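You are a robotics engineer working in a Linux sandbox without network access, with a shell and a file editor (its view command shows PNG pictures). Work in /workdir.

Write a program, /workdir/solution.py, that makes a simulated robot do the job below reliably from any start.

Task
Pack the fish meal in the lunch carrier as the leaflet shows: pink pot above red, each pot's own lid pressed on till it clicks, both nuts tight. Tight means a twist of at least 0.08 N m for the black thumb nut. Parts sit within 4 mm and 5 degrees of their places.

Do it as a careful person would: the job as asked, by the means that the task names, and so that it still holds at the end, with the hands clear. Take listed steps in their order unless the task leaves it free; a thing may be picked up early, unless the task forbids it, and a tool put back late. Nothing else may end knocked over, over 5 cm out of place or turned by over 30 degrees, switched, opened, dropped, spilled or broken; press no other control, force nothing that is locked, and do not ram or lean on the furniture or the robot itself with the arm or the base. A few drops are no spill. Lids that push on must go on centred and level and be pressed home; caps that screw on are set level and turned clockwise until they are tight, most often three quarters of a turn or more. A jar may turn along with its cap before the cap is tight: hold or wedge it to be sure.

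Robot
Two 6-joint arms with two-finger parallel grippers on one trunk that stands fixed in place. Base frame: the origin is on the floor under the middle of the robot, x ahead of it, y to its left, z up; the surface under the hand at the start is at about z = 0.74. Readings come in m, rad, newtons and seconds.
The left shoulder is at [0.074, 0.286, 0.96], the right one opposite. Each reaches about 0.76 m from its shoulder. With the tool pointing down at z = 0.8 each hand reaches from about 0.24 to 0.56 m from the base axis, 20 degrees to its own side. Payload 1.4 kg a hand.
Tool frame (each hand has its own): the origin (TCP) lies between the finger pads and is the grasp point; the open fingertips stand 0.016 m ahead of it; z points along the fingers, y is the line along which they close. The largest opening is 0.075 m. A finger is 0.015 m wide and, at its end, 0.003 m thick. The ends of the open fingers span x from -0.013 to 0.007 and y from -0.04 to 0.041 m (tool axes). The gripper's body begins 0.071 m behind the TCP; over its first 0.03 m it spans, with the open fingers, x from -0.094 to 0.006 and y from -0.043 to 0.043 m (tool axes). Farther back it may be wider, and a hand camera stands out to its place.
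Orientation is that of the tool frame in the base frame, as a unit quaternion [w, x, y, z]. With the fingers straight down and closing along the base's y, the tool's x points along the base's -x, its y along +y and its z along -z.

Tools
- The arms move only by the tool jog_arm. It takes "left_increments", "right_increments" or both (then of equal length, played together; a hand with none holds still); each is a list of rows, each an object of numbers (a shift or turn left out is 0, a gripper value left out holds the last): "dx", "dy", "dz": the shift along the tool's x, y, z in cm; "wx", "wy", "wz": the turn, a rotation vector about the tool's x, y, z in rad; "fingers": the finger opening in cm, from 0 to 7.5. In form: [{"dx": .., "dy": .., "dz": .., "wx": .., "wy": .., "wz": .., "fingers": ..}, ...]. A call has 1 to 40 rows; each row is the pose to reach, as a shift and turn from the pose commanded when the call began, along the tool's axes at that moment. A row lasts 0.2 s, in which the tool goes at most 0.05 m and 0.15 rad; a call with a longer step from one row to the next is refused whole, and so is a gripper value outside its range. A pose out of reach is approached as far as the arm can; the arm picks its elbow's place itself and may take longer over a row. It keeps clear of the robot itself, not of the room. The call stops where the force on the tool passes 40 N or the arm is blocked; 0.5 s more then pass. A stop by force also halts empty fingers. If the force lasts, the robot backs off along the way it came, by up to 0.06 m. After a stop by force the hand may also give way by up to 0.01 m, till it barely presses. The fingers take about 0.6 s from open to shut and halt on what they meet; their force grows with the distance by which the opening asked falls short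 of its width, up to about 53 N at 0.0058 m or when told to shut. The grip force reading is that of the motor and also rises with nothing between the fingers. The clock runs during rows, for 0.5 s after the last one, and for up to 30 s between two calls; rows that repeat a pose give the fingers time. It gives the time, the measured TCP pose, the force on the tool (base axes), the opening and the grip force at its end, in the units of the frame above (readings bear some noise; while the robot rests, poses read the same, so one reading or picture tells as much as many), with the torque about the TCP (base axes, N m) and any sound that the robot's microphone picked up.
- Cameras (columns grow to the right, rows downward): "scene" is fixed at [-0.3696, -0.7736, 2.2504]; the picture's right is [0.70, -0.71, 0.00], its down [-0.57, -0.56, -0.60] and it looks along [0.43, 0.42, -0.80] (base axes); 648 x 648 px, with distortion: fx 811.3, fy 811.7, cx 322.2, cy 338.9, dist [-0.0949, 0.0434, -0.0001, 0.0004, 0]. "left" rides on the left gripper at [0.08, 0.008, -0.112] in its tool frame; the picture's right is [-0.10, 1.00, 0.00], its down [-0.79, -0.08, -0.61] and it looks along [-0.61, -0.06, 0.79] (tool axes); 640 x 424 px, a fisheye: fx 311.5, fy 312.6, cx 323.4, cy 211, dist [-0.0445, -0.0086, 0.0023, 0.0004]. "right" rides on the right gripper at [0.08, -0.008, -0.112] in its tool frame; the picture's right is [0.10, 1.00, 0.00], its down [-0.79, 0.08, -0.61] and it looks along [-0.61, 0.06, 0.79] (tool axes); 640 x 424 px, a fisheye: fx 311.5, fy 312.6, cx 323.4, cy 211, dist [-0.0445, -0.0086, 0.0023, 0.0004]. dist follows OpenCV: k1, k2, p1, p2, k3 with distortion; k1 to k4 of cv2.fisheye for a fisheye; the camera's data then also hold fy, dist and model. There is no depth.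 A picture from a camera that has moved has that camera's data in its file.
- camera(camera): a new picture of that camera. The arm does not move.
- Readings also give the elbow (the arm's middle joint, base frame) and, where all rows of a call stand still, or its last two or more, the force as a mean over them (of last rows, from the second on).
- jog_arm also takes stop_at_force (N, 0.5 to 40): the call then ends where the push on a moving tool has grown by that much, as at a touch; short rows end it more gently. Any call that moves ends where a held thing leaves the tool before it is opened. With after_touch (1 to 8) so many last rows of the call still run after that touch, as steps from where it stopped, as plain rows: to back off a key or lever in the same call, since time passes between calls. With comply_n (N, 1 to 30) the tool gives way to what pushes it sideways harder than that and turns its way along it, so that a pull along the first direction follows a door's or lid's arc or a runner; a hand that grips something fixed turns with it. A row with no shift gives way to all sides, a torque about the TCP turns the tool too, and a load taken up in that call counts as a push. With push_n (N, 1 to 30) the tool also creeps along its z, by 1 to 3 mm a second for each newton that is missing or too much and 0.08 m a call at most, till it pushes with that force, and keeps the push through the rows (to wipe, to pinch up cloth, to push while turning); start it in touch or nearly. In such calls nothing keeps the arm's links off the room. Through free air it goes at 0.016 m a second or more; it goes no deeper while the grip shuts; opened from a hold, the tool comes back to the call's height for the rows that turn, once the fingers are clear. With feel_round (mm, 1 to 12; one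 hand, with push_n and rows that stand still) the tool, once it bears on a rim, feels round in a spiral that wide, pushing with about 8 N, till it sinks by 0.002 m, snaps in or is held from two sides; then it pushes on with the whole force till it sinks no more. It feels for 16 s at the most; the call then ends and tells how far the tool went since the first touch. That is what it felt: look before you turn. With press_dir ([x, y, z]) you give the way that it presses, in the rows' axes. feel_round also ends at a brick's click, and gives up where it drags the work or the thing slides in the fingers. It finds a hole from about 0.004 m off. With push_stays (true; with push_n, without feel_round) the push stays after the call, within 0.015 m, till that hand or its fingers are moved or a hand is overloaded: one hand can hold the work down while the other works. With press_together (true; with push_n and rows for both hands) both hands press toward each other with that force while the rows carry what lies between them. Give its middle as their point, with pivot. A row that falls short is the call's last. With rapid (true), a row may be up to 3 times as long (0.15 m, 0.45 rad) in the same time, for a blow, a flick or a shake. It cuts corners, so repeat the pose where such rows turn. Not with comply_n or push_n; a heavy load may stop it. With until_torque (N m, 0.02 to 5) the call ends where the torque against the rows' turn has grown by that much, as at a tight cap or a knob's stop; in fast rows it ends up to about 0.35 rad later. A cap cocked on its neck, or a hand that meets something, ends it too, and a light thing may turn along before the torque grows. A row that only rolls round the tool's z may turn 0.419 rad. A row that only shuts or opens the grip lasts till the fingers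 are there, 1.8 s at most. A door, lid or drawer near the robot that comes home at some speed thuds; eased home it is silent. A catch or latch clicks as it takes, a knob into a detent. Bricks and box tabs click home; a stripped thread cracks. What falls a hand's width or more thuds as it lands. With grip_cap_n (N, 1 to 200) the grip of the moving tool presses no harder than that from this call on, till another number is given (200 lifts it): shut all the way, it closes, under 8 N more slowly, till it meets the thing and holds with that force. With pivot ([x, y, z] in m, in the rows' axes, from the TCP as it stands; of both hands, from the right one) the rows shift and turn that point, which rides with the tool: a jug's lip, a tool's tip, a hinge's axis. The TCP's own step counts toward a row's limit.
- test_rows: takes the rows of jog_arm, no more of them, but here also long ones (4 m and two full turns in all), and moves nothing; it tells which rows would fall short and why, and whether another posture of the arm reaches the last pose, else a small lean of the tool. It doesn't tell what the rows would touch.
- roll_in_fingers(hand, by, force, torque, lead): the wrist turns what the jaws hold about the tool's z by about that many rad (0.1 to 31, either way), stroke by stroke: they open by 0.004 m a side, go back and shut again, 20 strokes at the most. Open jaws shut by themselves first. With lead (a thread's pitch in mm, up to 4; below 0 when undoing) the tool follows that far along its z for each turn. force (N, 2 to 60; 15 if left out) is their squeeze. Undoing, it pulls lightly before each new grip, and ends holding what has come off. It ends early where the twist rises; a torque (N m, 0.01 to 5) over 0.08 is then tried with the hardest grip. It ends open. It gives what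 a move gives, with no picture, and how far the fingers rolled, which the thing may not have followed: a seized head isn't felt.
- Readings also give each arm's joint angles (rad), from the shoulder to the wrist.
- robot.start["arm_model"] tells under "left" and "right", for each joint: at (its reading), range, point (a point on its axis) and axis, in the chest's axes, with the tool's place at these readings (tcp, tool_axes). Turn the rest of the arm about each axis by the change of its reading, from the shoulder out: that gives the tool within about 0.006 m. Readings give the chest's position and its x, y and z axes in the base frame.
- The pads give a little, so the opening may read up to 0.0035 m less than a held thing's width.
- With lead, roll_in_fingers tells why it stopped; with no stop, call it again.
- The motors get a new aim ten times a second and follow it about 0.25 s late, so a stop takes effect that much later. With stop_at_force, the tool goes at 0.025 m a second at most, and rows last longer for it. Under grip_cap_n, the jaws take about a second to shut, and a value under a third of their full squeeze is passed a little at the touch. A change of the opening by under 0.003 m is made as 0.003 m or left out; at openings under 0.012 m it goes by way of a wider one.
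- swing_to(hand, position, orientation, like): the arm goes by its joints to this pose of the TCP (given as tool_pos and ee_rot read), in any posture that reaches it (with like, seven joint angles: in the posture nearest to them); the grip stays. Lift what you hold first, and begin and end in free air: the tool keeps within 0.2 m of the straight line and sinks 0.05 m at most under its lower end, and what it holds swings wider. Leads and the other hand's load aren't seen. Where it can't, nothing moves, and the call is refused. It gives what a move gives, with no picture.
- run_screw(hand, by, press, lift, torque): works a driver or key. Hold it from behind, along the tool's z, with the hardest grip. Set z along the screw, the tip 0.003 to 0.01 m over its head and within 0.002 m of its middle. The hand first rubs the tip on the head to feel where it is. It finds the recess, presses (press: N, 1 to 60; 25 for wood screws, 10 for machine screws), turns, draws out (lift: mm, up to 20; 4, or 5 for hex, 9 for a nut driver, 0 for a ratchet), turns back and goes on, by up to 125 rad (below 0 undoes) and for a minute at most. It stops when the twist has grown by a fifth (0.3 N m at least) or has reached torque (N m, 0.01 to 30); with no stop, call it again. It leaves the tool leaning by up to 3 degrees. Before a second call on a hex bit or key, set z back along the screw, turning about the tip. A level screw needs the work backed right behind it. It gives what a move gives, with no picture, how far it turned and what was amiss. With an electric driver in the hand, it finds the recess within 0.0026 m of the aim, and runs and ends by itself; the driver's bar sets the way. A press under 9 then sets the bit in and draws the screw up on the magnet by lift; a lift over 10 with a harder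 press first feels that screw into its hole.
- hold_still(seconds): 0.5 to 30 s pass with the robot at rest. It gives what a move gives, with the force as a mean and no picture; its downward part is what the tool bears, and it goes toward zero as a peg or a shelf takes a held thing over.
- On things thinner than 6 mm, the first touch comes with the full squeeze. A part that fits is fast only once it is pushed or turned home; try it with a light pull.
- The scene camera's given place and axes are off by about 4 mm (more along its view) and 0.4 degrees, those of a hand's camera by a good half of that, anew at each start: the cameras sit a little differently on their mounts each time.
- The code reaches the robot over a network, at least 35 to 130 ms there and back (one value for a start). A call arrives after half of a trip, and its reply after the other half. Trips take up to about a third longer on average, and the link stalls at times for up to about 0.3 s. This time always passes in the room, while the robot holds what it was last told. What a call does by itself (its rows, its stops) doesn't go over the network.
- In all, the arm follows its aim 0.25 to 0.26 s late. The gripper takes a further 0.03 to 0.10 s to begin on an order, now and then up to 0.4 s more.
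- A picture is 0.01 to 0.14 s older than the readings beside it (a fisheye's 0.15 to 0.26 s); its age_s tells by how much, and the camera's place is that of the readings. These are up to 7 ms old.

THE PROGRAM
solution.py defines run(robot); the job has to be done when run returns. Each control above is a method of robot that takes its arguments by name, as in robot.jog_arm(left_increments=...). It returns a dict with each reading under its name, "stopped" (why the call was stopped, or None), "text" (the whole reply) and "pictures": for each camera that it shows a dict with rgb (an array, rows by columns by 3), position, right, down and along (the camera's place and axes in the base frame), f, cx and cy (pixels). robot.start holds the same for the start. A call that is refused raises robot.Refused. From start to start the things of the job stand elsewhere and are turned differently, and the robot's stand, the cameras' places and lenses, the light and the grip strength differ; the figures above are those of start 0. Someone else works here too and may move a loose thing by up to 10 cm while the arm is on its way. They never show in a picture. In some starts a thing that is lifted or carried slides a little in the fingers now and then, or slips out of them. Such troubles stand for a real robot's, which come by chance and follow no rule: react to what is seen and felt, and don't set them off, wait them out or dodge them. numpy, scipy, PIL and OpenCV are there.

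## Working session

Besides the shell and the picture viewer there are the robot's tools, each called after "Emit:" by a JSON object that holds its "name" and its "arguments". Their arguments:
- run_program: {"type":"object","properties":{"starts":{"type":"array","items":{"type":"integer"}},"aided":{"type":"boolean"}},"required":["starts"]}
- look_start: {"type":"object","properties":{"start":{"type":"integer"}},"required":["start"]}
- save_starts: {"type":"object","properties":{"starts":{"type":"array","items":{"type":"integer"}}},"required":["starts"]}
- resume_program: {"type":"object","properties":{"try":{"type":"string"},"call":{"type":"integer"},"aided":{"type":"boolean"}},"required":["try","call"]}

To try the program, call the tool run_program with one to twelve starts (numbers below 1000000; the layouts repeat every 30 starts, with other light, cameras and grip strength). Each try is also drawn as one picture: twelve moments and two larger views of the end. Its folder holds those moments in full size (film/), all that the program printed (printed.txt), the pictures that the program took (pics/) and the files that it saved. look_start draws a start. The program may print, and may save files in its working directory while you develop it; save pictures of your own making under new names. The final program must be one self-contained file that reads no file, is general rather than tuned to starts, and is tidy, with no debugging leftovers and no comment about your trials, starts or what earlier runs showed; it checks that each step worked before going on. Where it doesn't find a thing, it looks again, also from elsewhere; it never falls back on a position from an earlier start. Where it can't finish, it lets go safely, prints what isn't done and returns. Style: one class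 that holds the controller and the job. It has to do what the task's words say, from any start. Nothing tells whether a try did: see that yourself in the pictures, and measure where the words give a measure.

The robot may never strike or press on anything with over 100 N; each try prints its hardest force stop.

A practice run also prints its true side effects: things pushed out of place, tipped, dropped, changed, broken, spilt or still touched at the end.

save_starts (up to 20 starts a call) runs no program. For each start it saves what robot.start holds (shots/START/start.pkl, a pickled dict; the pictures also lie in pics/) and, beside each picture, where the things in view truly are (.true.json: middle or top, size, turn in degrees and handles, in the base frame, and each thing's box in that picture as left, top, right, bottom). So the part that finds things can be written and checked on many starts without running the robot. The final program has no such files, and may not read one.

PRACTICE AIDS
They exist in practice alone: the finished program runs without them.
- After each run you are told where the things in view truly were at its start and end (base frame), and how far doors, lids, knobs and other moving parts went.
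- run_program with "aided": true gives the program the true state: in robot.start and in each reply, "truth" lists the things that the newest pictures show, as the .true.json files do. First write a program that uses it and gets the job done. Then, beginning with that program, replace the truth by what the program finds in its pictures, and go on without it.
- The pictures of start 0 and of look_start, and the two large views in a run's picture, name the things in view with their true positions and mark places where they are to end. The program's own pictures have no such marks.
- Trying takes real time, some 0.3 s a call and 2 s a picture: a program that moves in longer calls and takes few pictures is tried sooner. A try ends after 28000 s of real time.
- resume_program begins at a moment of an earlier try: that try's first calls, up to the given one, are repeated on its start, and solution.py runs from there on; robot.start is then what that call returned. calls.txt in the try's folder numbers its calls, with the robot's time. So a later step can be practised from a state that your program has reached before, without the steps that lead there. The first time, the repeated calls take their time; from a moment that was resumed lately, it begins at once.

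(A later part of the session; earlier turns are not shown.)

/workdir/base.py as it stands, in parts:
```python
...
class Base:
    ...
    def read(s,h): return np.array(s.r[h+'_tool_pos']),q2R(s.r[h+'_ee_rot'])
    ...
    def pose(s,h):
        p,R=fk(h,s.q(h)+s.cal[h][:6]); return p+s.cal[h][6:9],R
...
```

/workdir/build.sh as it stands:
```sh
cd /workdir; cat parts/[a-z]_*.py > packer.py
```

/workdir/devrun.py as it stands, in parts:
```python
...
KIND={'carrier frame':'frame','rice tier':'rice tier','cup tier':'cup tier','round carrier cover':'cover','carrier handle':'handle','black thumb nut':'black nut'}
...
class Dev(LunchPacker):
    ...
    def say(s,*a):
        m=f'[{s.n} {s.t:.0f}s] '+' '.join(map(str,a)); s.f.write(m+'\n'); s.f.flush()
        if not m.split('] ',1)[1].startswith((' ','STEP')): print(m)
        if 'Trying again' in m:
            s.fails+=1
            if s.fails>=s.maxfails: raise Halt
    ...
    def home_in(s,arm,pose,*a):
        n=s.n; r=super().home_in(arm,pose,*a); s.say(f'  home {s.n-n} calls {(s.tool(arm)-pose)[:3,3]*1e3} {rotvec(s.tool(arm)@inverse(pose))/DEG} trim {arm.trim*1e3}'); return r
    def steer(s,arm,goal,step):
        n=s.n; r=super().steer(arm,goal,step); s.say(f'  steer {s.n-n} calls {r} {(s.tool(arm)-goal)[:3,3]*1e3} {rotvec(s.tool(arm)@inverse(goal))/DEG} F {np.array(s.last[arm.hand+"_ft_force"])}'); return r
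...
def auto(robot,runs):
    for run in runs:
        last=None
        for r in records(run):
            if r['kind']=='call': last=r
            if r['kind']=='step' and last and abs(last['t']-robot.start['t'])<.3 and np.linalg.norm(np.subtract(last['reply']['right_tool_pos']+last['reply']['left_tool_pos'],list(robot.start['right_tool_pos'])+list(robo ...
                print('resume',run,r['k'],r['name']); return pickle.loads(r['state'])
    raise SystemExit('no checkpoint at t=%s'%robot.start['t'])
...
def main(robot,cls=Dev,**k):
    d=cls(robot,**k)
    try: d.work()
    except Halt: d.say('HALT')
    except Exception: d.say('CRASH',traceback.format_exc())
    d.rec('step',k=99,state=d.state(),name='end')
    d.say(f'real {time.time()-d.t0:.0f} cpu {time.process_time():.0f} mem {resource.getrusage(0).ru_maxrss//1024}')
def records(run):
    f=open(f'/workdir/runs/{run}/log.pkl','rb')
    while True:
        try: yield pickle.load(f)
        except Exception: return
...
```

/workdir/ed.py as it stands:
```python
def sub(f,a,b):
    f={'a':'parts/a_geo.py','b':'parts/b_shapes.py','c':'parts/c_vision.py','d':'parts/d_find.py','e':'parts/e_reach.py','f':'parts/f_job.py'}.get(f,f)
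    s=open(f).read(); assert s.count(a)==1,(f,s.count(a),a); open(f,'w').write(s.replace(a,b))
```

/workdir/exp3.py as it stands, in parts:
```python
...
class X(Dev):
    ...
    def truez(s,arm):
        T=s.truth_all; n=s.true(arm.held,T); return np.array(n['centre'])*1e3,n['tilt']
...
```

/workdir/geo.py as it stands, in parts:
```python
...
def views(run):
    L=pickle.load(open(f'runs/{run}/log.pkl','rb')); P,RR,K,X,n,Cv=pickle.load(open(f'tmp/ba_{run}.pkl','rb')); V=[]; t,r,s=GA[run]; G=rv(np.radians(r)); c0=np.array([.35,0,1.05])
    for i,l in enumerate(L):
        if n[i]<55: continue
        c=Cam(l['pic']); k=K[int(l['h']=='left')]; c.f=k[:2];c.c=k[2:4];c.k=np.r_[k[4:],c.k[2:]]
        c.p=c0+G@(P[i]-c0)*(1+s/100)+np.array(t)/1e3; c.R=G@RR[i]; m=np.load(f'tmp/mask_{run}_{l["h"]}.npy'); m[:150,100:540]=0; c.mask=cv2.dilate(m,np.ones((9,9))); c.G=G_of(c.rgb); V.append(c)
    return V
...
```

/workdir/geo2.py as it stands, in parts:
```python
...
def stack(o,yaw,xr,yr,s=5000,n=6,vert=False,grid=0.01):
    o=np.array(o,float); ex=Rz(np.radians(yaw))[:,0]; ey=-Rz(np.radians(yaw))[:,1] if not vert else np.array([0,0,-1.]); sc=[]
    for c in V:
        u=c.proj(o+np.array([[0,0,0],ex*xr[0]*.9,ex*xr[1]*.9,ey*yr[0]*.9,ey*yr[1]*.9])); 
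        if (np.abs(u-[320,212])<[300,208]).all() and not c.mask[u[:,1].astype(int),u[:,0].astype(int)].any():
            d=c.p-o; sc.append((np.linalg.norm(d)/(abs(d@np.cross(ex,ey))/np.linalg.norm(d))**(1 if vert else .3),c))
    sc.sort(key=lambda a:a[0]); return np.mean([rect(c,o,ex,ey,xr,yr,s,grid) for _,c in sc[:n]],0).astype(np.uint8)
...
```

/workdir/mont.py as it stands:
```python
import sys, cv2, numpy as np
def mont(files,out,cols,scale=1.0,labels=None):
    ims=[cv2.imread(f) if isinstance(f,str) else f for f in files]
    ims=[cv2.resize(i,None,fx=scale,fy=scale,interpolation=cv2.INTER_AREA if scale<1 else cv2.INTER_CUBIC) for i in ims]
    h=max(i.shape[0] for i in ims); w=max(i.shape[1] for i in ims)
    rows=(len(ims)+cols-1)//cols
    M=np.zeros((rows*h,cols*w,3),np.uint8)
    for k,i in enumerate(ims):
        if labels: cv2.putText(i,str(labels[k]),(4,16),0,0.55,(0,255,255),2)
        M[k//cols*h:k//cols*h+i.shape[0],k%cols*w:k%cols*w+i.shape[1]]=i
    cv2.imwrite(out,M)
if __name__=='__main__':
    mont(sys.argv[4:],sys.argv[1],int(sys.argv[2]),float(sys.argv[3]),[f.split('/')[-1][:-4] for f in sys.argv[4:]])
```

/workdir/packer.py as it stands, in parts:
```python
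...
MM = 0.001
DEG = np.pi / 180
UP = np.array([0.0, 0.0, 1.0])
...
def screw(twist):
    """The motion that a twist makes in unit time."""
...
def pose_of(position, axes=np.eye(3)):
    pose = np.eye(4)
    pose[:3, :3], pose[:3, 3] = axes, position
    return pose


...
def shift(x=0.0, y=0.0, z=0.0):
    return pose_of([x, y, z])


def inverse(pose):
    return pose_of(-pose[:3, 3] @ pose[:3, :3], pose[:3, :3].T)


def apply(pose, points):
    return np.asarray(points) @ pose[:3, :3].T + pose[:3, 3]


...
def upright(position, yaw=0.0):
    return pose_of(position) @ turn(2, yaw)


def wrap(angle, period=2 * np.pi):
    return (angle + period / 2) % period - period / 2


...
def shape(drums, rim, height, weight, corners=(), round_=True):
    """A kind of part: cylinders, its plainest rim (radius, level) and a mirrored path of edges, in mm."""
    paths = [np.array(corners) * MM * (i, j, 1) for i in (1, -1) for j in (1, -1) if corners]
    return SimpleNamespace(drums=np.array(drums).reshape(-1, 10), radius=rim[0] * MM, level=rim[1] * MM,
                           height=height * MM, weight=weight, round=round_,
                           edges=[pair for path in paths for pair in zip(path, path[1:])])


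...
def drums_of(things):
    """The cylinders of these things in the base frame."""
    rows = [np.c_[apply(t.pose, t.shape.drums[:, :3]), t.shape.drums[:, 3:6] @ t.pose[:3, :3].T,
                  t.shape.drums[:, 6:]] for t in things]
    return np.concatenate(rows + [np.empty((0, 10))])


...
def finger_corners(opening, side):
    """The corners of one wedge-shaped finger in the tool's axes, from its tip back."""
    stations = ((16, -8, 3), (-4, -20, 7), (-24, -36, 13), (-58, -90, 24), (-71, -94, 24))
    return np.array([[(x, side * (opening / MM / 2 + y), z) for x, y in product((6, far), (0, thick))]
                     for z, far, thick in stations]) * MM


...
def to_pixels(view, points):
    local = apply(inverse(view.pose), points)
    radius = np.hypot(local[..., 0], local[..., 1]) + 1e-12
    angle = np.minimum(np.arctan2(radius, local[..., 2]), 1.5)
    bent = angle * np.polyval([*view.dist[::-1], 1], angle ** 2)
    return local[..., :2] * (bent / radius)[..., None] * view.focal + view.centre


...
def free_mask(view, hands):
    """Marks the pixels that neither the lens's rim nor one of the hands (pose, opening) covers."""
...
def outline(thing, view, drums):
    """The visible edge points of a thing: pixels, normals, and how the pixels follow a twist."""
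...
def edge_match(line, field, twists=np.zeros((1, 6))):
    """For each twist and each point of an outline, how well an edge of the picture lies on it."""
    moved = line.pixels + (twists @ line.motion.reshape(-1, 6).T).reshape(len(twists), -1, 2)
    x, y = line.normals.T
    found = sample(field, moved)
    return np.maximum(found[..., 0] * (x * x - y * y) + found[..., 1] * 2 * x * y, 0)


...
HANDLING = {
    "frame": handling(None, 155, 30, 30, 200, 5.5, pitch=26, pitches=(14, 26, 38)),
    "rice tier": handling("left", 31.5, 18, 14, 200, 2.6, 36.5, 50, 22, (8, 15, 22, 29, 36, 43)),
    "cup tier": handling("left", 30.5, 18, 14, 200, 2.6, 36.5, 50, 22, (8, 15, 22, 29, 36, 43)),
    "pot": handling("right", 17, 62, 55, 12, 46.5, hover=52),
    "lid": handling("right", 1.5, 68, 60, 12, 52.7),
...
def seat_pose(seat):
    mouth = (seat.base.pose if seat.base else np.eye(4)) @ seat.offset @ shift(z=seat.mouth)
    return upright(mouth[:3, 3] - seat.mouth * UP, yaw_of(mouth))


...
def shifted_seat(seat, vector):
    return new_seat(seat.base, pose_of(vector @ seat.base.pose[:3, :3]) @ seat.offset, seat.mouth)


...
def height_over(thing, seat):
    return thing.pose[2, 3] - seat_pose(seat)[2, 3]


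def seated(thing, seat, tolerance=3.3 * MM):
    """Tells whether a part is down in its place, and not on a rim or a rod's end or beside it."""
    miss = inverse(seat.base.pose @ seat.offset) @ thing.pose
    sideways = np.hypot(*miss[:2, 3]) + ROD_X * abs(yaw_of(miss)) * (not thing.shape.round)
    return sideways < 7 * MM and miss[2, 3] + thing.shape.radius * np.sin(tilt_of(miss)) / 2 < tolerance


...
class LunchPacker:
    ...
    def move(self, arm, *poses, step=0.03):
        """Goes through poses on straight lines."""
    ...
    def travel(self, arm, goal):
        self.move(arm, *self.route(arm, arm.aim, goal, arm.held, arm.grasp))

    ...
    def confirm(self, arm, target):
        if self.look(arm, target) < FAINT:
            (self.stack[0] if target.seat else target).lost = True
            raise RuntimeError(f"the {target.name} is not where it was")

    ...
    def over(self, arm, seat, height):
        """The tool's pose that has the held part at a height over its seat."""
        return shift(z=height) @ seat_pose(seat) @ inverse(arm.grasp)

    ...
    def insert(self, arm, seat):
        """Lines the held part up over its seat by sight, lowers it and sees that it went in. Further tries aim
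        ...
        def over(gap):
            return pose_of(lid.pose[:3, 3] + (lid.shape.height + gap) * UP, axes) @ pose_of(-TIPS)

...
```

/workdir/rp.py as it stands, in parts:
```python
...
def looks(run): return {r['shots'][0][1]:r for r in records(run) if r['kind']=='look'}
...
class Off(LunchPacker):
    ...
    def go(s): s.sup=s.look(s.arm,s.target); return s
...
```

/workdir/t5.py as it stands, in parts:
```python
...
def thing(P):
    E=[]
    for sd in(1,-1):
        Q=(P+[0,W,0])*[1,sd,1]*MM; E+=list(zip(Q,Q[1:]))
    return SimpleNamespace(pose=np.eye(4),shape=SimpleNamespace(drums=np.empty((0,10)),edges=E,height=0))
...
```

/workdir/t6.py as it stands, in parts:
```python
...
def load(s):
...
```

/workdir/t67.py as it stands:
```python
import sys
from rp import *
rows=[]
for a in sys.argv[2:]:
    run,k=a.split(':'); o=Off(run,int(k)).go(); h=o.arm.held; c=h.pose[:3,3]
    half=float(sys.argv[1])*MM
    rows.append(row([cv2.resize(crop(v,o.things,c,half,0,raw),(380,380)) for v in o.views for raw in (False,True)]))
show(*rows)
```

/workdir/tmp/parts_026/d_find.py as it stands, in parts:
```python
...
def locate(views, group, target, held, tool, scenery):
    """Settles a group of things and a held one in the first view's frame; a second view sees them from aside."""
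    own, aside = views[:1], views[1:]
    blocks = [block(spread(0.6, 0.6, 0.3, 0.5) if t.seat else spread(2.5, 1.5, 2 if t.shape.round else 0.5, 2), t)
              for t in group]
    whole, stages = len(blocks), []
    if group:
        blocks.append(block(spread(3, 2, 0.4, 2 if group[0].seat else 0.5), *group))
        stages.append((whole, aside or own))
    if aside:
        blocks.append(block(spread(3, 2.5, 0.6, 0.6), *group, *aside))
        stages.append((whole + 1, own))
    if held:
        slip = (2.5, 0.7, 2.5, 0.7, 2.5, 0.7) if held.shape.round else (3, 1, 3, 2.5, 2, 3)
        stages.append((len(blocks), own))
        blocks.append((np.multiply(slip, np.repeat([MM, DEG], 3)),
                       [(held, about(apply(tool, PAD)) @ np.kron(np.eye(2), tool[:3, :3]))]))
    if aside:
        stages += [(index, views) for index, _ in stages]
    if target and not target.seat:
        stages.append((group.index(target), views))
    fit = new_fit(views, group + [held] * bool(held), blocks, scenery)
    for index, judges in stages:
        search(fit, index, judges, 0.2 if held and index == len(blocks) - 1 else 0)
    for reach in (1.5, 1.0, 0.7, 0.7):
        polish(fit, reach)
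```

```bash
cd /workdir; cat > t69.py <<'E'
"""cache held-nut looks near the rod (after-state + aside view pose)"""
import sys,glob
from rp import *
out=[]
for run in sorted(sum([glob.glob(f'runs/{r}_start*') for r in sys.argv[2:]],[])):
    run=run[5:]; seg=0; cnt=0; was=False
    for k,r in looks(run).items():
        a=pickle.loads(r['state']); arm=a['arms'][r['hand']]
        ok=bool(arm.held and arm.held.kind=='nut' and len(r['shots'])==2)
        if ok and not was: seg+=1; cnt=0
        was=ok
        if not ok: continue
        cnt+=1
        if cnt in(2,3,4,5,8,12): out.append((run,seg,k))
print(len(out)); pickle.dump(out,open('tmp/nutlooks.pkl','wb'))
E
python3 t69.py x 023 024
cat > t70.py <<'E'
import sys
from rp import *
L=pickle.load(open('tmp/nutlooks.pkl','rb')); part=int(sys.argv[1]); res=[]
for run,seg,k in L[len(L)*part//2:len(L)*(part+1)//2]:
    o=Off(run,k); o.go(); h=o.arm.held; own,side=o.views; F=o.stack[0]
    tn=[t for t in o.T if KIND.get(t['name'])=='nut']
    if not tn: continue
    tn=min(tn,key=lambda t:np.linalg.norm(np.array(t['centre'])-h.pose[:3,3]))
    e=(apply(inverse(F.pose),apply(h.pose,[0,0,.0075]))[2]-(tn['centre'][2]-.740))*1e3
    ray=apply(h.pose,[0,0,.01])-own.pose[:3,3]; ray/=np.linalg.norm(ray); D=np.arange(-9,9.1,.5)
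    hands=o.r['shots'][1][4]; S=[]
    full=side.mask.copy()
    for variant in range(2):
        if variant: side.mask=free_mask(side,hands)
        sc=[]
        p0=h.pose.copy()
        l=outline(h,side,drums_of(o.things))
        if l is None: S.append(0*D); continue
        S.append(edge_match(l,side.edges[0],np.c_[D[:,None]*MM*ray,np.zeros((len(D),3))]).sum(1))
    side.mask=free_mask(side,[])
    l=outline(h,side,drums_of(o.things)); S.append(0*D if l is None else edge_match(l,side.edges[0],np.c_[D[:,None]*MM*ray,np.zeros((len(D),3))]).sum(1))
    res.append((run,seg,k,e,ray[2],np.array(S)))
pickle.dump(res,open(f'tmp/scan{part}.pkl','wb'))
E
(python3 t70.py 0 &) ; time python3 t70.py 1; sleep 20; cat > t71.py <<'E'
import pickle,numpy as np,itertools
R=sum([pickle.load(open(f'tmp/scan{i}.pkl','rb')) for i in(0,1)],[]); D=np.arange(-9,9.1,.5)
for key,g in itertools.groupby(R,key=lambda r:r[:2]):
    g=list(g); print(key[0][2:],key[1],'e %.1f'%np.median([r[3] for r in g]),*[' | '+' '.join('%+.1f'%(r[3]+r[4]*D[(r[5][v]-.35*(D/3)**2).argmax()]) for r in g[:4])+' (%.0f)'%np.mean([r[5][v].max() for r in g]) for v in range(3)])
E
python3 t71.py
```

```text
193
3_start14 1 e 1.1  | +1.6 +2.3 +0.9 +1.4 (6)  | +1.6 +2.0 +1.2 +1.1 (7)  | +1.3 +2.3 +1.2 +1.1 (11)
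3_start14 2 e -0.3  | -0.5 -0.4 -0.6 -1.0 (9)  | -0.5 -0.4 -0.6 -1.3 (8)  | -0.8 -0.4 -0.6 -1.3 (12)
3_start15 1 e 0.7  | +1.3 +1.4 +0.6 +0.5 (13)  | +1.3 +1.4 +0.6 +0.5 (12)  | +1.3 +1.4 +0.6 +0.5 (16)
3_start15 2 e 1.6  | +2.1 +2.1 -0.5 -1.4 (0)  | +2.1 +2.1 -0.5 -1.4 (0)  | -1.1 +0.2 -0.8 -2.1 (6)
3_start16 1 e -0.5  | -0.6 -0.5 -0.4 -1.6 (10)  | -0.6 -0.5 -0.4 -1.6 (10)  | -0.6 -0.5 -0.6 -1.6 (13)
3_start16 2 e -4.1  | +0.9 +0.3 -0.2 +0.5 (6)  | +0.9 +0.9 -0.8 +0.8 (5)  | +0.9 +0.9 -0.2 +0.8 (9)
3_start16 3 e -5.1  | -5.3 -4.2 -2.2 -5.4 (3)  | -5.1 -4.5 -2.2 -3.4 (2)  | -5.1 -4.5 -4.8 -4.9 (6)
3_start16 4 e -2.7  | -2.9 -4.0 -2.9 -1.5 (2)  | -2.9 -3.8 -2.9 -1.5 (1)  | -2.5 -4.2 -3.8 -1.3 (7)
3_start17 1 e 0.7  | +1.2 -0.8 +0.7 +0.7 (11)  | +1.2 -0.8 +0.7 +0.7 (11)  | +1.2 -0.8 +0.7 +0.7 (15)
3_start17 2 e 0.6  | +0.3 +0.6 +0.8 +0.7 (7)  | +0.3 +0.4 +0.6 +0.7 (5)  | +0.7 +0.6 +0.8 +0.9 (13)
3_start18 1 e 0.4  | +0.4 +0.5 +0.3 +0.7 (13)  | +0.4 +0.5 +0.3 +0.7 (13)  | +0.4 +0.5 +0.3 +0.7 (16)
3_start18 2 e -0.6  | +0.7 +0.6 +0.1 -0.2 (6)  | +0.7 +0.6 +0.1 -0.2 (5)  | +0.7 -0.1 +0.1 -0.5 (10)
3_start19 1 e 1.5  | +1.4 +0.4 +1.5 +2.2 (11)  | +1.4 +0.4 +1.5 +2.2 (11)  | +1.4 +0.4 +1.5 +2.2 (14)
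3_start19 2 e -0.3  | +0.5 +0.0 +0.1 -0.3 (5)  | +0.5 +0.0 +0.1 -0.5 (5)  | +0.5 +0.0 -0.9 -0.8 (11)
3_start31 1 e 0.0  | +0.2 +0.4 -0.1 -0.8 (0)  | +0.2 +0.4 -0.1 -0.8 (0)  | -1.6 +0.4 -2.3 -1.8 (6)
3_start31 2 e 0.9  | +1.0 +0.8 -0.7 +1.3 (18)  | +1.0 +0.8 -0.7 +1.3 (15)  | +1.0 +0.8 -0.7 +1.3 (20)
3_start35 1 e 0.9  | +2.0 +0.5 -0.1 +1.3 (7)  | +2.0 +0.5 -0.1 +1.3 (8)  | +2.0 +0.5 -0.1 +1.3 (12)
3_start35 2 e 0.4  | -1.2 +0.5 +0.3 +1.0 (0)  | -1.2 +0.5 +0.3 +1.0 (0)  | -1.6 -0.7 -0.3 -1.2 (7)
3_start62 1 e 0.3  | +0.2 +0.3 +0.4 +0.0 (7)  | +0.2 +0.3 +0.4 +0.0 (8)  | +0.2 +0.3 +0.4 +0.3 (11)
3_start62 2 e -0.2  | +0.1 +0.4 +0.5 +0.1 (4)  | +0.1 +0.4 +0.5 +0.1 (5)  | +0.4 +0.4 +0.9 +0.1 (10)
3_start69 1 e 1.0  | +0.4 +0.6 +1.3 +1.6 (13)  | +0.4 +0.6 +1.6 +1.6 (12)  | +0.4 +0.6 +1.6 +1.6 (18)
3_start69 2 e 0.5  | +0.3 +0.7 +0.7 +0.5 (6)  | +0.2 +0.5 +0.7 +0.2 (3)  | +0.3 +0.5 +0.9 +0.2 (11)
4_start30 1 e 1.9  | +2.8 +1.7 +2.1 +0.9 (0)  | +2.8 +1.7 +2.1 +0.9 (0)  | +0.9 +0.1 +0.2 -0.4 (5)
4_start30 2 e 0.7  | +0.7 +0.4 -0.3 +1.8 (3)  | +0.7 +0.4 -0.3 +1.8 (3)  | +0.7 +0.1 -2.3 +1.8 (8)
4_start33 1 e 1.4  | +2.0 +1.3 +1.4 +0.4 (1)  | +2.0 +0.1 +0.1 +0.4 (2)  | +0.4 -0.3 +0.1 +0.1 (11)
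4_start33 2 e -0.7  | -0.8 -0.6 -0.2 -1.2 (0)  | -0.8 -0.6 -0.2 -1.2 (0)  | -0.4 +0.1 +0.8 +0.8 (7)
4_start34 1 e -0.6  | +0.4 +0.2 +0.6 -2.3 (3)  | +0.1 +0.2 -1.6 -2.3 (3)  | -0.3 -1.7 -1.6 -2.6 (7)
4_start34 2 e 0.5  | -0.1 +0.4 +0.9 +0.7 (0)  | -0.1 +0.4 +0.9 +0.7 (0)  | -1.5 +0.7 +0.1 +0.1 (5)
4_start36 1 e 1.7  | +0.1 +1.2 +1.0 +0.6 (4)  | +0.1 +1.2 +1.0 +0.6 (4)  | +0.1 +1.0 +0.8 +0.4 (9)
4_start36 2 e 1.5  | +1.8 +1.4 +1.5 +1.2 (0)  | +1.8 +1.4 +1.5 +1.2 (0)  | +0.7 +0.8 +1.8 +1.7 (5)
4_start37 1 e 2.9  | +3.4 -0.1 +3.5 +1.6 (2)  | +5.2 -0.1 +3.5 +1.6 (2)  | +5.2 -0.1 +1.2 +1.6 (6)
4_start37 2 e -2.7  | -4.0 -1.9 -0.9 -0.6 (0)  | -4.0 -1.9 -0.9 -0.6 (0)  | -5.7 -2.4 -1.1 -2.0 (3)
4_start37 3 e -1.0  | -0.8 +0.6 -1.8 -1.7 (4)  | -0.8 +0.6 -1.8 -1.7 (4)  | -1.0 +0.6 -1.3 -1.3 (7)
4_start38 1 e 1.5  | +1.6 +0.2 +0.8 +0.8 (5)  | +1.4 -0.0 +0.5 +0.8 (5)  | +1.4 +0.2 +0.5 +0.8 (10)
4_start38 2 e 0.8  | +0.9 +1.0 +0.8 +0.2 (0)  | +0.9 +1.0 +0.8 +0.2 (0)  | +1.1 +1.3 +0.8 +1.0 (5)
4_start41 1 e 0.2  | +0.4 +0.1 -0.1 +0.4 (4)  | +0.4 +0.1 -0.1 +0.4 (6)  | +0.4 +0.1 -0.1 +0.4 (10)
4_start41 2 e 1.6  | +2.1 +0.9 +2.3 +1.1 (0)  | +2.1 +0.9 +2.3 +1.1 (0)  | +1.2 +0.3 +0.9 +0.8 (5)
4_start43 1 e 0.2  | +0.7 +0.2 +0.1 +0.3 (4)  | +0.7 +0.2 +0.4 +0.3 (5)  | +0.7 +0.2 +0.4 +0.3 (10)
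4_start43 2 e -2.9  | -3.4 -2.7 -3.2 -1.5 (7)  | -3.4 -2.7 -2.9 -1.5 (7)  | -0.5 -0.1 -0.0 +1.4 (11)
4_start46 1 e 0.7  | +0.2 +0.4 +1.2 +1.0 (4)  | +0.2 +0.4 +1.2 +1.0 (4)  | +0.2 +0.4 +1.2 +1.3 (9)
4_start46 2 e 1.0  | +1.0 +0.2 +1.5 +0.9 (1)  | +1.0 +0.8 +1.5 +0.7 (4)  | +1.0 +1.1 +1.5 +0.9 (10)
4_start47 1 e -0.1  | +0.1 +0.2 +0.0 +0.7 (4)  | -0.2 -0.1 +0.3 +0.7 (6)  | -0.2 -0.1 +0.0 +0.7 (10)
4_start47 2 e -0.3  | -2.7 -0.0 -0.3 -0.2 (7)  | -0.2 +0.2 -0.3 -0.2 (7)  | -0.2 -0.2 -0.3 -0.2 (10)
real	2m46.469s
user	2m44.219s
sys	0m0.547s
```

```bash
cd /workdir; cat > t70.py <<'E'
import sys
from rp import *
L=pickle.load(open('tmp/nutlooks.pkl','rb')); part=int(sys.argv[1]); res=[]
def mask_of(view,hands,grow):
    mask=free_mask(view,[])
    for tool,opening in hands:
        fingers=[finger_corners(opening,side) for side in(1,-1)]
        lumps=[finger[i:i+2].reshape(-1,3) for finger in fingers for i in range(3)]
        m=np.ones_like(mask)
        for lump in lumps:
            if apply(inverse(view.pose)@tool,lump)[:,2].mean()>0:
                cv2.fillConvexPoly(m,cv2.convexHull(to_pixels(view,apply(tool,lump)).astype(np.int32)),0)
        if grow<0: m=cv2.dilate(m,np.ones((1-2*grow,)*2))
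        mask&=m
    return mask
for run,seg,k in L[len(L)*part//2:len(L)*(part+1)//2]:
    o=Off(run,k); pose0=[]; 
    _v=o.view
    def view(arm,shot=None):
        v=_v(arm,shot); pose0.append(v.pose.copy()); return v
    o.view=view
    o.go(); h=o.arm.held; own,side=o.views; F=o.stack[0]
    tn=[t for t in o.T if KIND.get(t['name'])=='nut']
    if not tn: continue
    tn=min(tn,key=lambda t:np.linalg.norm(np.array(t['centre'])-h.pose[:3,3]))
    e=(apply(inverse(F.pose),apply(h.pose,[0,0,.0075]))[2]-(tn['centre'][2]-.740))*1e3
    ray=apply(h.pose,[0,0,.01])-own.pose[:3,3]; ray/=np.linalg.norm(ray); D=np.arange(-9,9.1,.5)
    hands=o.r['shots'][1][4]; S=[]
    p=side.pose; side.pose=pose0[1]; M=[side.mask,mask_of(side,hands,0)]; side.pose=p
    M+=[mask_of(side,hands,0),mask_of(side,hands,-2),free_mask(side,[])]
    for side.mask in M:
        l=outline(h,side,drums_of(o.things)); S.append(0*D if l is None else edge_match(l,side.edges[0],np.c_[D[:,None]*MM*ray,np.zeros((len(D),3))]).sum(1))
    res.append((run,seg,k,e,ray[2],np.array(S)))
pickle.dump(res,open(f'tmp/scan{part}.pkl','wb'))
E
(python3 t70.py 0 &) ; python3 t70.py 1; sleep 20; cat > t71.py <<'E'
import pickle,numpy as np,itertools
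R=sum([pickle.load(open(f'tmp/scan{i}.pkl','rb')) for i in(0,1)],[]); D=np.arange(-9,9.1,.5)
R=[r for r in R if not(r[0]=='023_start16' and r[1]>2)]
e=np.array([r[3] for r in R])-.4; print('before rms %.2f'%e.std(),(abs(e)>2.5).sum(),len(e))
for v in range(5):
  for sig in (3,2):
    out=[]
    for thr in (0,1,2,3):
        E=[]
        for r in R:
            s=r[5][v]-.35*(D/sig)**2; i=s.argmax(); E.append(r[3]+r[4]*D[i]*(s[i]-s[18]>thr)-.4)
        E=np.array(E); out.append('%.2f %d'%(np.sqrt((E**2).mean()),(abs(E)>2.5).sum()))
    print(v,sig,out)
E
python3 t71.py
```

```text
before rms 1.53 19 183
0 3 ['1.27 13', '1.29 12', '1.33 13', '1.39 15']
0 2 ['1.31 13', '1.41 15', '1.49 17', '1.52 18']
1 3 ['1.13 6', '1.17 7', '1.16 8', '1.26 10']
1 2 ['1.15 6', '1.21 9', '1.40 13', '1.46 16']
2 3 ['1.12 8', '1.07 7', '1.13 8', '1.25 10']
2 2 ['1.09 7', '1.12 8', '1.30 11', '1.44 15']
3 3 ['1.18 9', '1.10 6', '1.08 7', '1.21 10']
3 2 ['1.15 6', '1.23 9', '1.34 13', '1.41 14']
4 3 ['1.17 7', '1.14 8', '1.07 7', '1.20 10']
4 2 ['1.18 8', '1.23 9', '1.34 13', '1.40 14']
```

```bash
cd /workdir; cat > /tmp/e.py <<'E'
import sys; sys.path.insert(0,'/workdir')
from ed import sub
s=open('/workdir/parts/d_find.py').read()
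s=s.rstrip('\n')+'''


def settle_distance(thing, own, aside, things):
    """Slides a small held thing along its own camera's ray, which hardly shows how far off it is, to where the
    second view has it. The fingers are not masked there, as their masks would cover most of it."""
    line = outline(thing, SimpleNamespace(**{**vars(aside), "mask": free_mask(aside, [])}), drums_of(things))
    if line:
        ray, steps = thing.pose[:3, 3] + thing.shape.height / 2 * UP - own.pose[:3, 3], np.arange(-18, 19) / 2
        twists = np.outer(steps * MM / np.linalg.norm(ray), np.r_[ray, 0, 0, 0])
        scores = edge_match(line, aside.edges[0], twists).sum(1) - 0.04 * steps ** 2 + 2 * (steps == 0)
        thing.pose = screw(twists[scores.argmax()]) @ thing.pose
'''
open('/workdir/parts/d_find.py','w').write(s)
sub('f','''        if held:
            arm.grasp = inverse(self.tool(arm)) @ held.pose
''','''        if held:
            if held.kind == "nut" and views[1:]:
                settle_distance(held, *views, self.things)
            arm.grasp = inverse(self.tool(arm)) @ held.pose
''')
E
python3 /tmp/e.py; sh build.sh; cat > t72.py <<'E'
"""sequential replay of held-nut looks with the new code"""
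import sys,glob
from rp import *
part=int(sys.argv[1]); res=[]
runs=sorted(sum([glob.glob(f'runs/{r}_start*') for r in ('023','024')],[]))[part::2]
def zerr(h,F,T):
    tn=[t for t in T if KIND.get(t['name'])=='nut']
    if not tn: return np.nan
    tn=min(tn,key=lambda t:np.linalg.norm(np.array(t['centre'])-h.pose[:3,3]))
    return (apply(inverse(F.pose),apply(h.pose,[0,0,.0075]))[2]-(tn['centre'][2]-.740))*1e3-.4
for run in runs:
    run=run[5:]; seg=0; cnt=0; was=False
    for k,r in looks(run).items():
        a=pickle.loads(r['after']); arm=a['arms'][r['hand']]
        ok=bool(arm.held and arm.held.kind=='nut' and len(r['shots'])==2)
        if ok and not was: seg+=1; cnt=0; g=None
        was=ok
        if not ok or run=='023_start16' and seg>2: continue
        cnt+=1
        if cnt>12: continue
        o=Off(run,k)
        if g is not None: o.arm.grasp=g
        o.go(); g=o.arm.grasp.copy()
        res.append((run,seg,cnt,zerr(arm.held,a['stack'][0],o.T),zerr(o.arm.held,o.stack[0],o.T)))
pickle.dump(res,open(f'tmp/seq{part}.pkl','wb'))
E
(python3 t72.py 0 &) ; python3 t72.py 1; sleep 30; cat > t73.py <<'E'
import pickle,numpy as np,itertools
R=sum([pickle.load(open(f'tmp/seq{i}.pkl','rb')) for i in(0,1)],[])
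E=np.array([r[3:] for r in R if r[2]>2]); E=E[~np.isnan(E).any(1)]; print(len(E),np.sqrt((E**2).mean(0)),E.mean(0),(abs(E)>2.5).sum(0))
for key,g in itertools.groupby(R,key=lambda r:r[:2]):
    g=np.array([r[3:] for r in g])
    if np.nanmax(abs(g[1:]))>2.2: print(key,g[1:,0].round(1),'->',g[1:,1].round(1))
E
python3 t73.py
```

```text
214 [1.71339854 1.0934224 ] [-0.34160051 -0.25014338] [29  9]
('023_start14', 2) [-0.9  2.1 -0.7 -1.4  1.7  1.5  4. ] -> [-0.9 -0.9 -0.8 -1.8 -0.8 -1.1  1.8]
('023_start16', 2) [-2.8 -4.5 -5.  -2.8 -4.7 -4.3 -5.4 -4.8 -5.3 -4.4] -> [ 0.5  0.3 -0.4  0.7 -0.3  1.2 -0.6  0.4 -0.6  0.3]
('024_start30', 1) [2.4 1.3 1.7 0.5] -> [ 0.2 -0.3  0.8  0.4]
('024_start30', 2) [0.3 0.2 0.1 1.4 0.2 0.9 0.5] -> [ 0.3  0.2 -2.8  1.6  0.2  0.9  0.5]
('024_start34', 1) [-0.3 -1.8 -1.7 -2.7  0.4 -1.2  1.4  0.  -0.5 -0.3 -0. ] -> [-0.3 -1.8 -1.7 -2.7  0.4 -1.2  1.4  0.  -0.5 -2.6 -1.5]
('024_start37', 1) [3.8 1.8 2.6 3.3 2.8 2.1 2.5 0.6 1.7 2.5 2.2] -> [ 3.8 -0.5  0.8  0.9  1.2  1.3  0.4 -0.9  2.5  1.9  0.5]
('024_start37', 2) [-4.4 -2.3 -1.3 -1.  -6.1 -3.7 -3.8 -2.8 -2.5 -1.3 -4. ] -> [-4.4 -2.3 -1.3 -1.  -6.1 -2.3 -3.4 -2.7 -2.5 -1.3 -4. ]
('023_start15', 2) [ 1.7  1.7 -0.9 -1.8  0.9 -0.6  1.2] -> [-1.5  0.3  0.1 -2.7 -1.7 -0.9  0.2]
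('023_start35', 1) [ 1.6 -0.6 -0.5  3.1] -> [ 1.6 -0.6 -0.5  0.9]
('024_start43', 2) [-3.5 -3.1 -3.3 -1.9 -2.4 -3.7 -4.  -3.3 -2.9 -3.2 -3.4] -> [-0.9 -0.7 -0.2  1.   0.1 -1.2 -1.7 -0.8  0.1 -0.7 -0.6]
```

```bash
cd /workdir; python3 t67.py 75 024_start37:335 024_start37:337 024_start37:339
```

```text
(no output)
```

View /workdir/tmp/v.png

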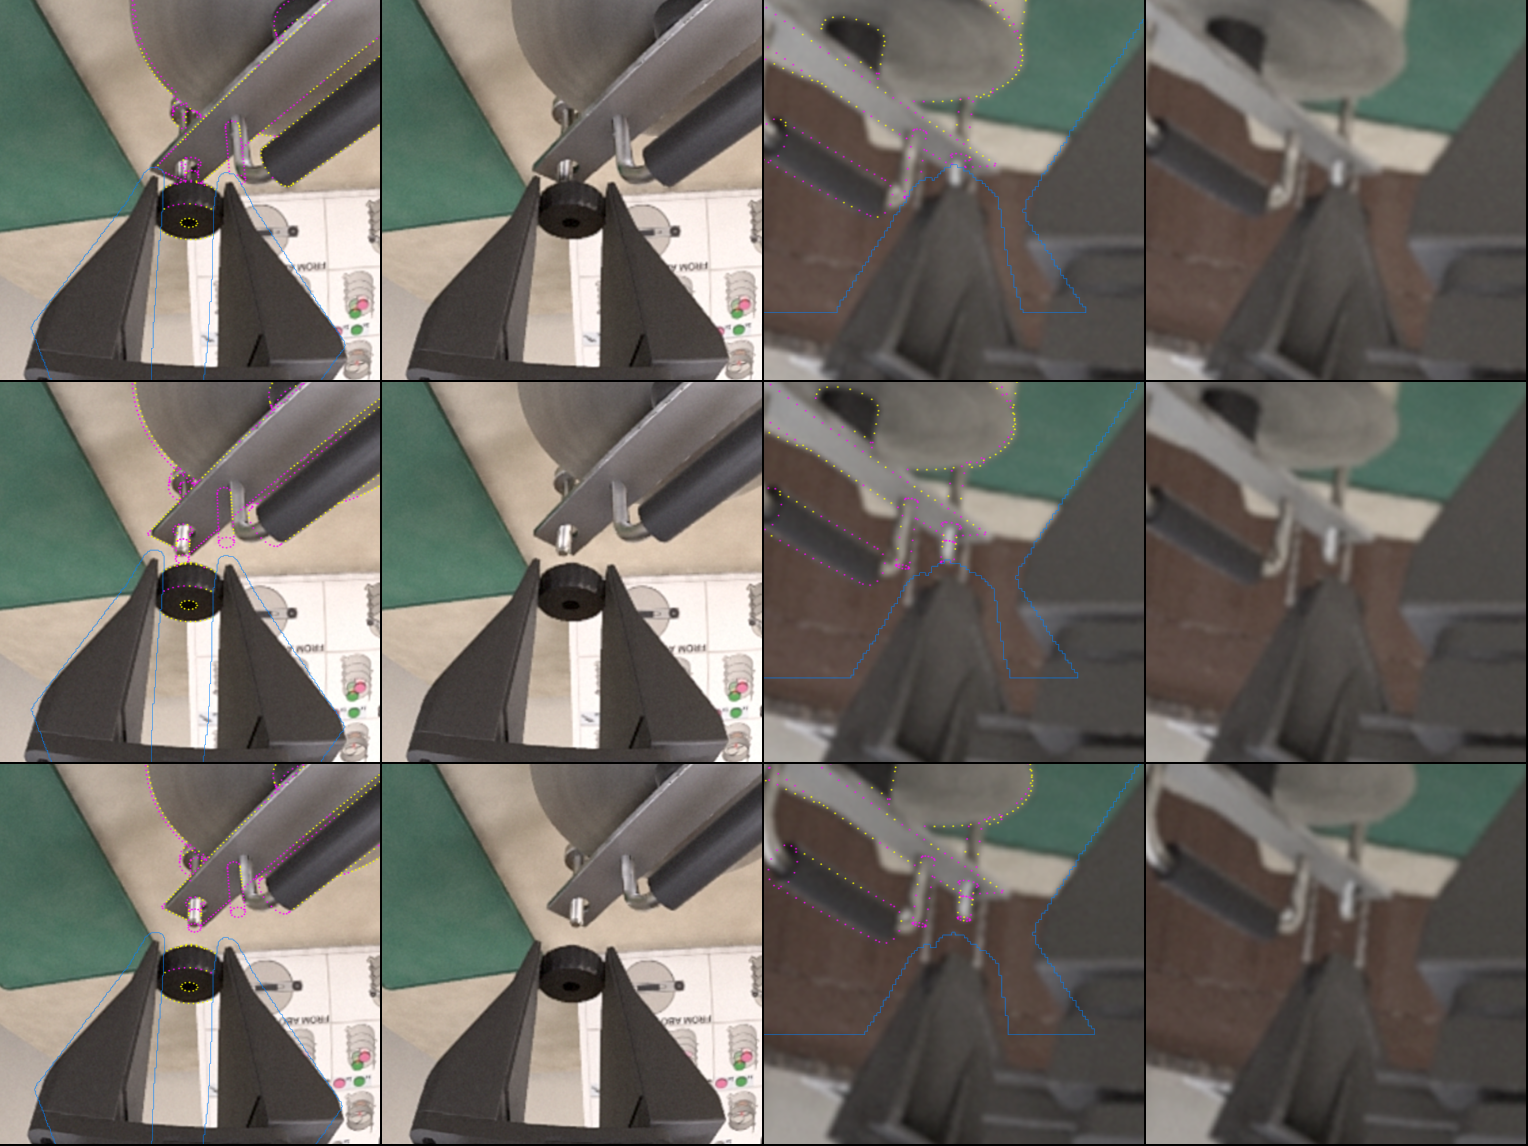

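```bash
cd /workdir; cat > t74.py <<'E'
import sys,glob
from dv import *
from devrun import records
for run in sorted(sum([glob.glob(f'runs/{r}_start*') for r in sys.argv[1:]],[])):
    k=0;out={}
    for r in records(run[5:]):
        if r['kind']=='step': k=r['k']
        if r['kind']=='shot' and k in(20,22):
            T={t['name']:t for t in r['shot'][5]}
            if 'carrier handle' in T and 'carrier frame' in T:
                h,f=T['carrier handle'],T['carrier frame']; F=upright(f['centre'],wrap(f['yaw']*DEG,np.pi))
                out[k]='%s tilt %d dyaw %d ft %s'%((apply(inverse(F),h['centre'])*1e3).round(1),h['tilt'],wrap((h['yaw']-f['yaw'])*DEG,np.pi)/DEG,h['foot_top_z'])
    print(run[5:],*out.values(),sep=' | ')
E
python3 t74.py 023 024
```

```text
023_start14 | [ 1.4  0.1 95. ] tilt 0 dyaw 0 ft [0.907, 0.95] | [-0.8  0.6 95. ] tilt 0 dyaw 0 ft [0.907, 0.95]
023_start15 | [ 0.7 -0.7 95. ] tilt 0 dyaw 1 ft [0.907, 0.95] | [ 0. -0. 95.] tilt 0 dyaw 0 ft [0.907, 0.95]
023_start16 | [-0.8  0.6 95. ] tilt 0 dyaw 0 ft [0.907, 0.95] | [-0.3  1.4 95. ] tilt 0 dyaw 0 ft [0.907, 0.95]
023_start17 | [ 1.4 -1.4 95. ] tilt 0 dyaw 0 ft [0.907, 0.95] | [ 0.  0. 95.] tilt 0 dyaw -1 ft [0.907, 0.95]
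023_start18 | [-0.7  0.7 95. ] tilt 0 dyaw -1 ft [0.907, 0.95] | [-0.7 -0.7 95. ] tilt 0 dyaw 0 ft [0.907, 0.95]
023_start19 | [ 0. -0. 95.] tilt 0 dyaw 0 ft [0.907, 0.95] | [ 0.  0. 95.] tilt 0 dyaw 1 ft [0.907, 0.95]
023_start31 | [ 0.7  0.7 95. ] tilt 0 dyaw 0 ft [0.907, 0.95] | [ 1.5 -1.3 95. ] tilt 0 dyaw 0 ft [0.907, 0.95]
023_start35 | [-0.7 -0.7 95. ] tilt 0 dyaw 0 ft [0.907, 0.95] | [-0.7 -0.8 95. ] tilt 0 dyaw 1 ft [0.907, 0.95]
023_start62 | [ 0.7 -0.7 95. ] tilt 0 dyaw 0 ft [0.907, 0.95] | [ 1.4  0.1 95. ] tilt 0 dyaw 0 ft [0.907, 0.95]
023_start69 | [ 1.4 -1.4 95. ] tilt 0 dyaw 0 ft [0.907, 0.95] | [ 0.8 -0.6 95. ] tilt 0 dyaw 0 ft [0.907, 0.95]
024_start30 | [-1.4 -1.5 95. ] tilt 0 dyaw 0 ft [0.907, 0.95] | [-0.1  1.4 95. ] tilt 0 dyaw 0 ft [0.907, 0.95]
024_start33 | [ 0.7 -0.7 95. ] tilt 0 dyaw 0 ft [0.907, 0.95] | [ 0.  0. 95.] tilt 0 dyaw 1 ft [0.907, 0.95]
024_start34 | [ 0.  0. 95.] tilt 0 dyaw 0 ft [0.907, 0.95] | [-0.2  1.4 95. ] tilt 0 dyaw 0 ft [0.907, 0.95]
024_start36 | [ 1.4  0.1 95. ] tilt 0 dyaw 0 ft [0.907, 0.95] | [ 0.  0. 95.] tilt 0 dyaw -1 ft [0.907, 0.95]
024_start37 | [-0.   1.4 96. ] tilt 3 dyaw 0 ft [0.903, 0.955] | [-1.6  1.2 96. ] tilt 3 dyaw 1 ft [0.903, 0.955]
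024_start38 | [-1.4 -1.4 95. ] tilt 0 dyaw 0 ft [0.907, 0.95] | [-0.7 -0.7 95. ] tilt 0 dyaw 0 ft [0.907, 0.95]
024_start41 | [ 1.5 -1.3 95. ] tilt 0 dyaw 0 ft [0.907, 0.95] | [ 0.6  0.8 95. ] tilt 0 dyaw 0 ft [0.907, 0.95]
024_start43 | [ 1.4  0.1 95. ] tilt 0 dyaw 0 ft [0.907, 0.95] | [ 0.6  0.8 95. ] tilt 0 dyaw 0 ft [0.907, 0.95]
024_start46 | [ 0.7 -0.8 95. ] tilt 0 dyaw 0 ft [0.907, 0.95] | [ 0.  0. 95.] tilt 0 dyaw 0 ft [0.907, 0.95]
024_start47 | [ 0.7 -0.7 95. ] tilt 0 dyaw 1 ft [0.907, 0.95] | [ 0.  0. 95.] tilt 0 dyaw 0 ft [0.907, 0.95]
```

```bash
cd /workdir; cat > /tmp/e.py <<'E'
import sys; sys.path.insert(0,'/workdir')
from ed import sub
sub('f','''            if seated(thing, seat, 3.5 * MM if thing.kind == "nut" else 5 * MM):''','''            if self.on_rod(arm, seat) if thing.kind == "nut" else seated(thing, seat, 5 * MM):''')
sub('f','''    def let_go(self, arm):''','''    def on_rod(self, arm, seat):
        """Tells whether the held nut is round its rod: it is low enough, and stays put when it is pulled aside."""
        if not seated(arm.held, seat, 4 * MM):
            return False
        aside, before = arm.aim[:3, 1], arm.held.pose - seat_pose(seat)
        self.move(arm, pose_of(0.008 * aside + 0.002 * UP) @ self.tool(arm))
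        self.confirm(arm, seat.base)
        return (arm.held.pose - seat_pose(seat) - before)[:3, 3] @ aside < 2.5 * MM

    def let_go(self, arm):''')
E
python3 /tmp/e.py; sh build.sh; cat > exp4.py <<'E'
"""sideways check on seated and missed nuts"""
import devrun,exp3
from devrun import *
class X(exp3.X):
    def insert(s,arm,seat):
        s.seat=seat; thing,how=arm.held,HANDLING[arm.held.kind]; entry=seat.mouth-how.entry
        s.travel(arm,s.over(arm,seat,entry+how.hover)); s.confirm(arm,seat.base); s.confirm(arm,seat.base)
        for off,ang,pull in s.TRIALS:
            mark=shifted_seat(seat,off*MM*np.array([np.cos(ang*DEG),np.sin(ang*DEG),0]))
            for gap in (0.007,0.004):
                s.home_in(arm,s.over(arm,mark,max(height_over(thing,mark),entry+gap)),MM)
                s.steer(arm,s.over(arm,mark,entry+gap),0.01); s.home_in(arm,s.over(arm,mark,entry+gap)); s.confirm(arm,seat.base)
            down=s.over(arm,mark,-0.009)
            s.steer(arm,shift(z=entry+0.002)@down,0.002); s.steer(arm,down,0.003)
            s.confirm(arm,seat.base); p1,t1=s.truez(arm); h=height_over(thing,seat)
            aside,before,T=arm.aim[:3,1],thing.pose-seat_pose(seat),s.tool(arm)
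            s.move(arm,pose_of(pull*MM*aside+0.002*UP)@T); s.confirm(arm,seat.base); p2,t2=s.truez(arm)
            s.say('TRIAL',off,ang,pull,p1,'est %.1f'%(h*1e3),'->',p2,'tilt',t1,t2,'seen %.1f read %.1f dz %.1f'%((thing.pose-seat_pose(seat)-before)[:3,3]@aside*1e3,(s.tool(arm)-T)[:3,3]@aside*1e3,(s.tool(arm)-T)[2,3]*1e3))
            s.steer(arm,s.over(arm,seat,entry+0.008),0.008); s.confirm(arm,seat.base)
        raise Halt
E
cat > solution.py <<'E'
import sys; sys.path.insert(0,'/workdir')
import devrun,exp4
exp4.X.TRIALS=[(0,0,8),(3,0,8),(0,0,8),(3,90,8),(0,0,8),(3,180,8),(0,0,10),(3,270,8),(0,0,10),(2,45,8),(2,225,8)]
def run(robot): devrun.main(robot,exp4.X,resume=devrun.auto(robot,['024_start43']))
E
```

```text
(no output)
```

Emit:
{"name": "resume_program", "arguments": {"try": "024_start43", "call": 1195, "aided": true}}

```text
start 43: the program ran to its end; ended at 1567 s after 432 calls; force stops 0; side effects: carrier nut is still touched; picture: runs/029_start43/film.png
truly, at the start (base frame, m): carrier frame middle [0.455, 0.046, 0.833], turned 84.0 degrees; rice tier middle [0.464, 0.453, 0.769], turned -45.0 degrees; cup tier middle [0.464, 0.311, 0.769], turned -45.0 degrees; cup tier middle [0.304, 0.453, 0.769], turned -45.0 degrees; red dip pot middle [0.507, -0.253, 0.76], turned -90.0 degrees; yellow dip pot middle [0.598, -0.191, 0.756], turned -3.0 degrees; pink dip pot middle [0.465, -0.336, 0.76], turned -61.0 degrees; green dip pot middle [0.462, -0.186, 0.76], turned -90.0 degrees; round carrier cover middle [0.304, 0.311, 0.754], turned -90.0 degrees; carrier handle middle [0.277, -0.18, 0.765], turned -90.0 degrees; red dip lid middle [0.337, -0.234, 0.749], turned -80.0 degrees; yellow dip lid middle [0.367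, -0.319, 0.749], turned -90.0 degrees; pink dip lid middle [0.412, -0.12, 0.749], turned -90.0 degrees; green dip lid middle [0.412, -0.253, 0.749], turned -90.0 degrees; black thumb nut middle [0.309, -0.32, 0.751], turned -90.0 degrees; black thumb nut middle [0.243, -0.351, 0.752], turned 133.0 degrees
truly, at the end (base frame, m): carrier frame middle [0.337, 0.013, 0.833], turned 135.0 degrees; rice tier middle [0.338, 0.012, 0.773], turned -45.0 degrees; cup tier middle [0.338, 0.013, 0.865], turned -45.0 degrees; cup tier middle [0.338, 0.013, 0.819], turned -45.0 degrees; round carrier cover middle [0.337, 0.013, 0.896], turned -166.0 degrees; carrier handle middle [0.338, 0.013, 0.928], turned -45.0 degrees; black thumb nut middle [0.281, 0.062, 0.941], turned 59.0 degrees; black thumb nut middle [0.369, -0.407, 0.747], turned 174.0 degrees; left lunch tray middle [0.384, 0.382, 0.745], turned -90.0 degrees; lunch carrier leaflet middle [0.67, 0.08, 0.873], turned -90.0 degrees; right lunch tray middle [0.392, -0.22, 0.745], turned -90.0 degrees
resume 024_start43 20 fit_part nut black
[1292 1303s] TRIAL 0 0 8 [292.  66. 925.] est -0.4 -> [292.  66. 925.] tilt 0 0 seen -0.3 read 1.5 dz 1.6
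[1323 1327s] TRIAL 3 0 8 [296.  66. 934.] est 9.3 -> [296.  65. 935.] tilt 1 1 seen -0.1 read 1.6 dz 1.4
[1362 1359s] TRIAL 0 0 8 [292.  66. 925.] est -0.9 -> [292.  66. 925.] tilt 0 0 seen -0.4 read 2.2 dz 0.6
[1394 1384s] TRIAL 3 90 8 [293.  69. 935.] est 10.1 -> [289.  68. 935.] tilt 1 1 seen 4.4 read 5.2 dz 1.4
[1425 1408s] TRIAL 0 0 8 [291.  66. 925.] est -0.0 -> [291.  66. 925.] tilt 0 0 seen 0.1 read 2.0 dz 0.9
[1458 1434s] TRIAL 3 180 8 [290.  65. 925.] est 0.1 -> [289.  65. 925.] tilt 0 0 seen 0.0 read 1.5 dz 0.5
[1496 1464s] TRIAL 0 0 10 [289.  65. 925.] est -0.1 -> [288.  64. 925.] tilt 0 0 seen 0.2 read 2.3 dz 1.5
[1528 1490s] TRIAL 3 270 8 [290.  62. 934.] est 9.7 -> [285.  60. 935.] tilt 1 1 seen 4.2 read 6.0 dz 1.8
[1558 1513s] TRIAL 0 0 10 [290.  64. 934.] est 9.2 -> [286.  63. 934.] tilt 1 0 seen 4.1 read 5.3 dz 1.3
[1587 1536s] TRIAL 2 45 8 [291.  65. 934.] est 9.8 -> [286.  65. 934.] tilt 1 0 seen 2.6 read 4.5 dz 1.4
[1622 1563s] TRIAL 2 225 8 [287.  64. 925.] est 0.2 -> [287.  64. 925.] tilt 0 0 seen 0.1 read 0.8 dz 1.4
[1627 1566s] HALT
[1627 1566s] real 915 cpu 60 mem 136
```

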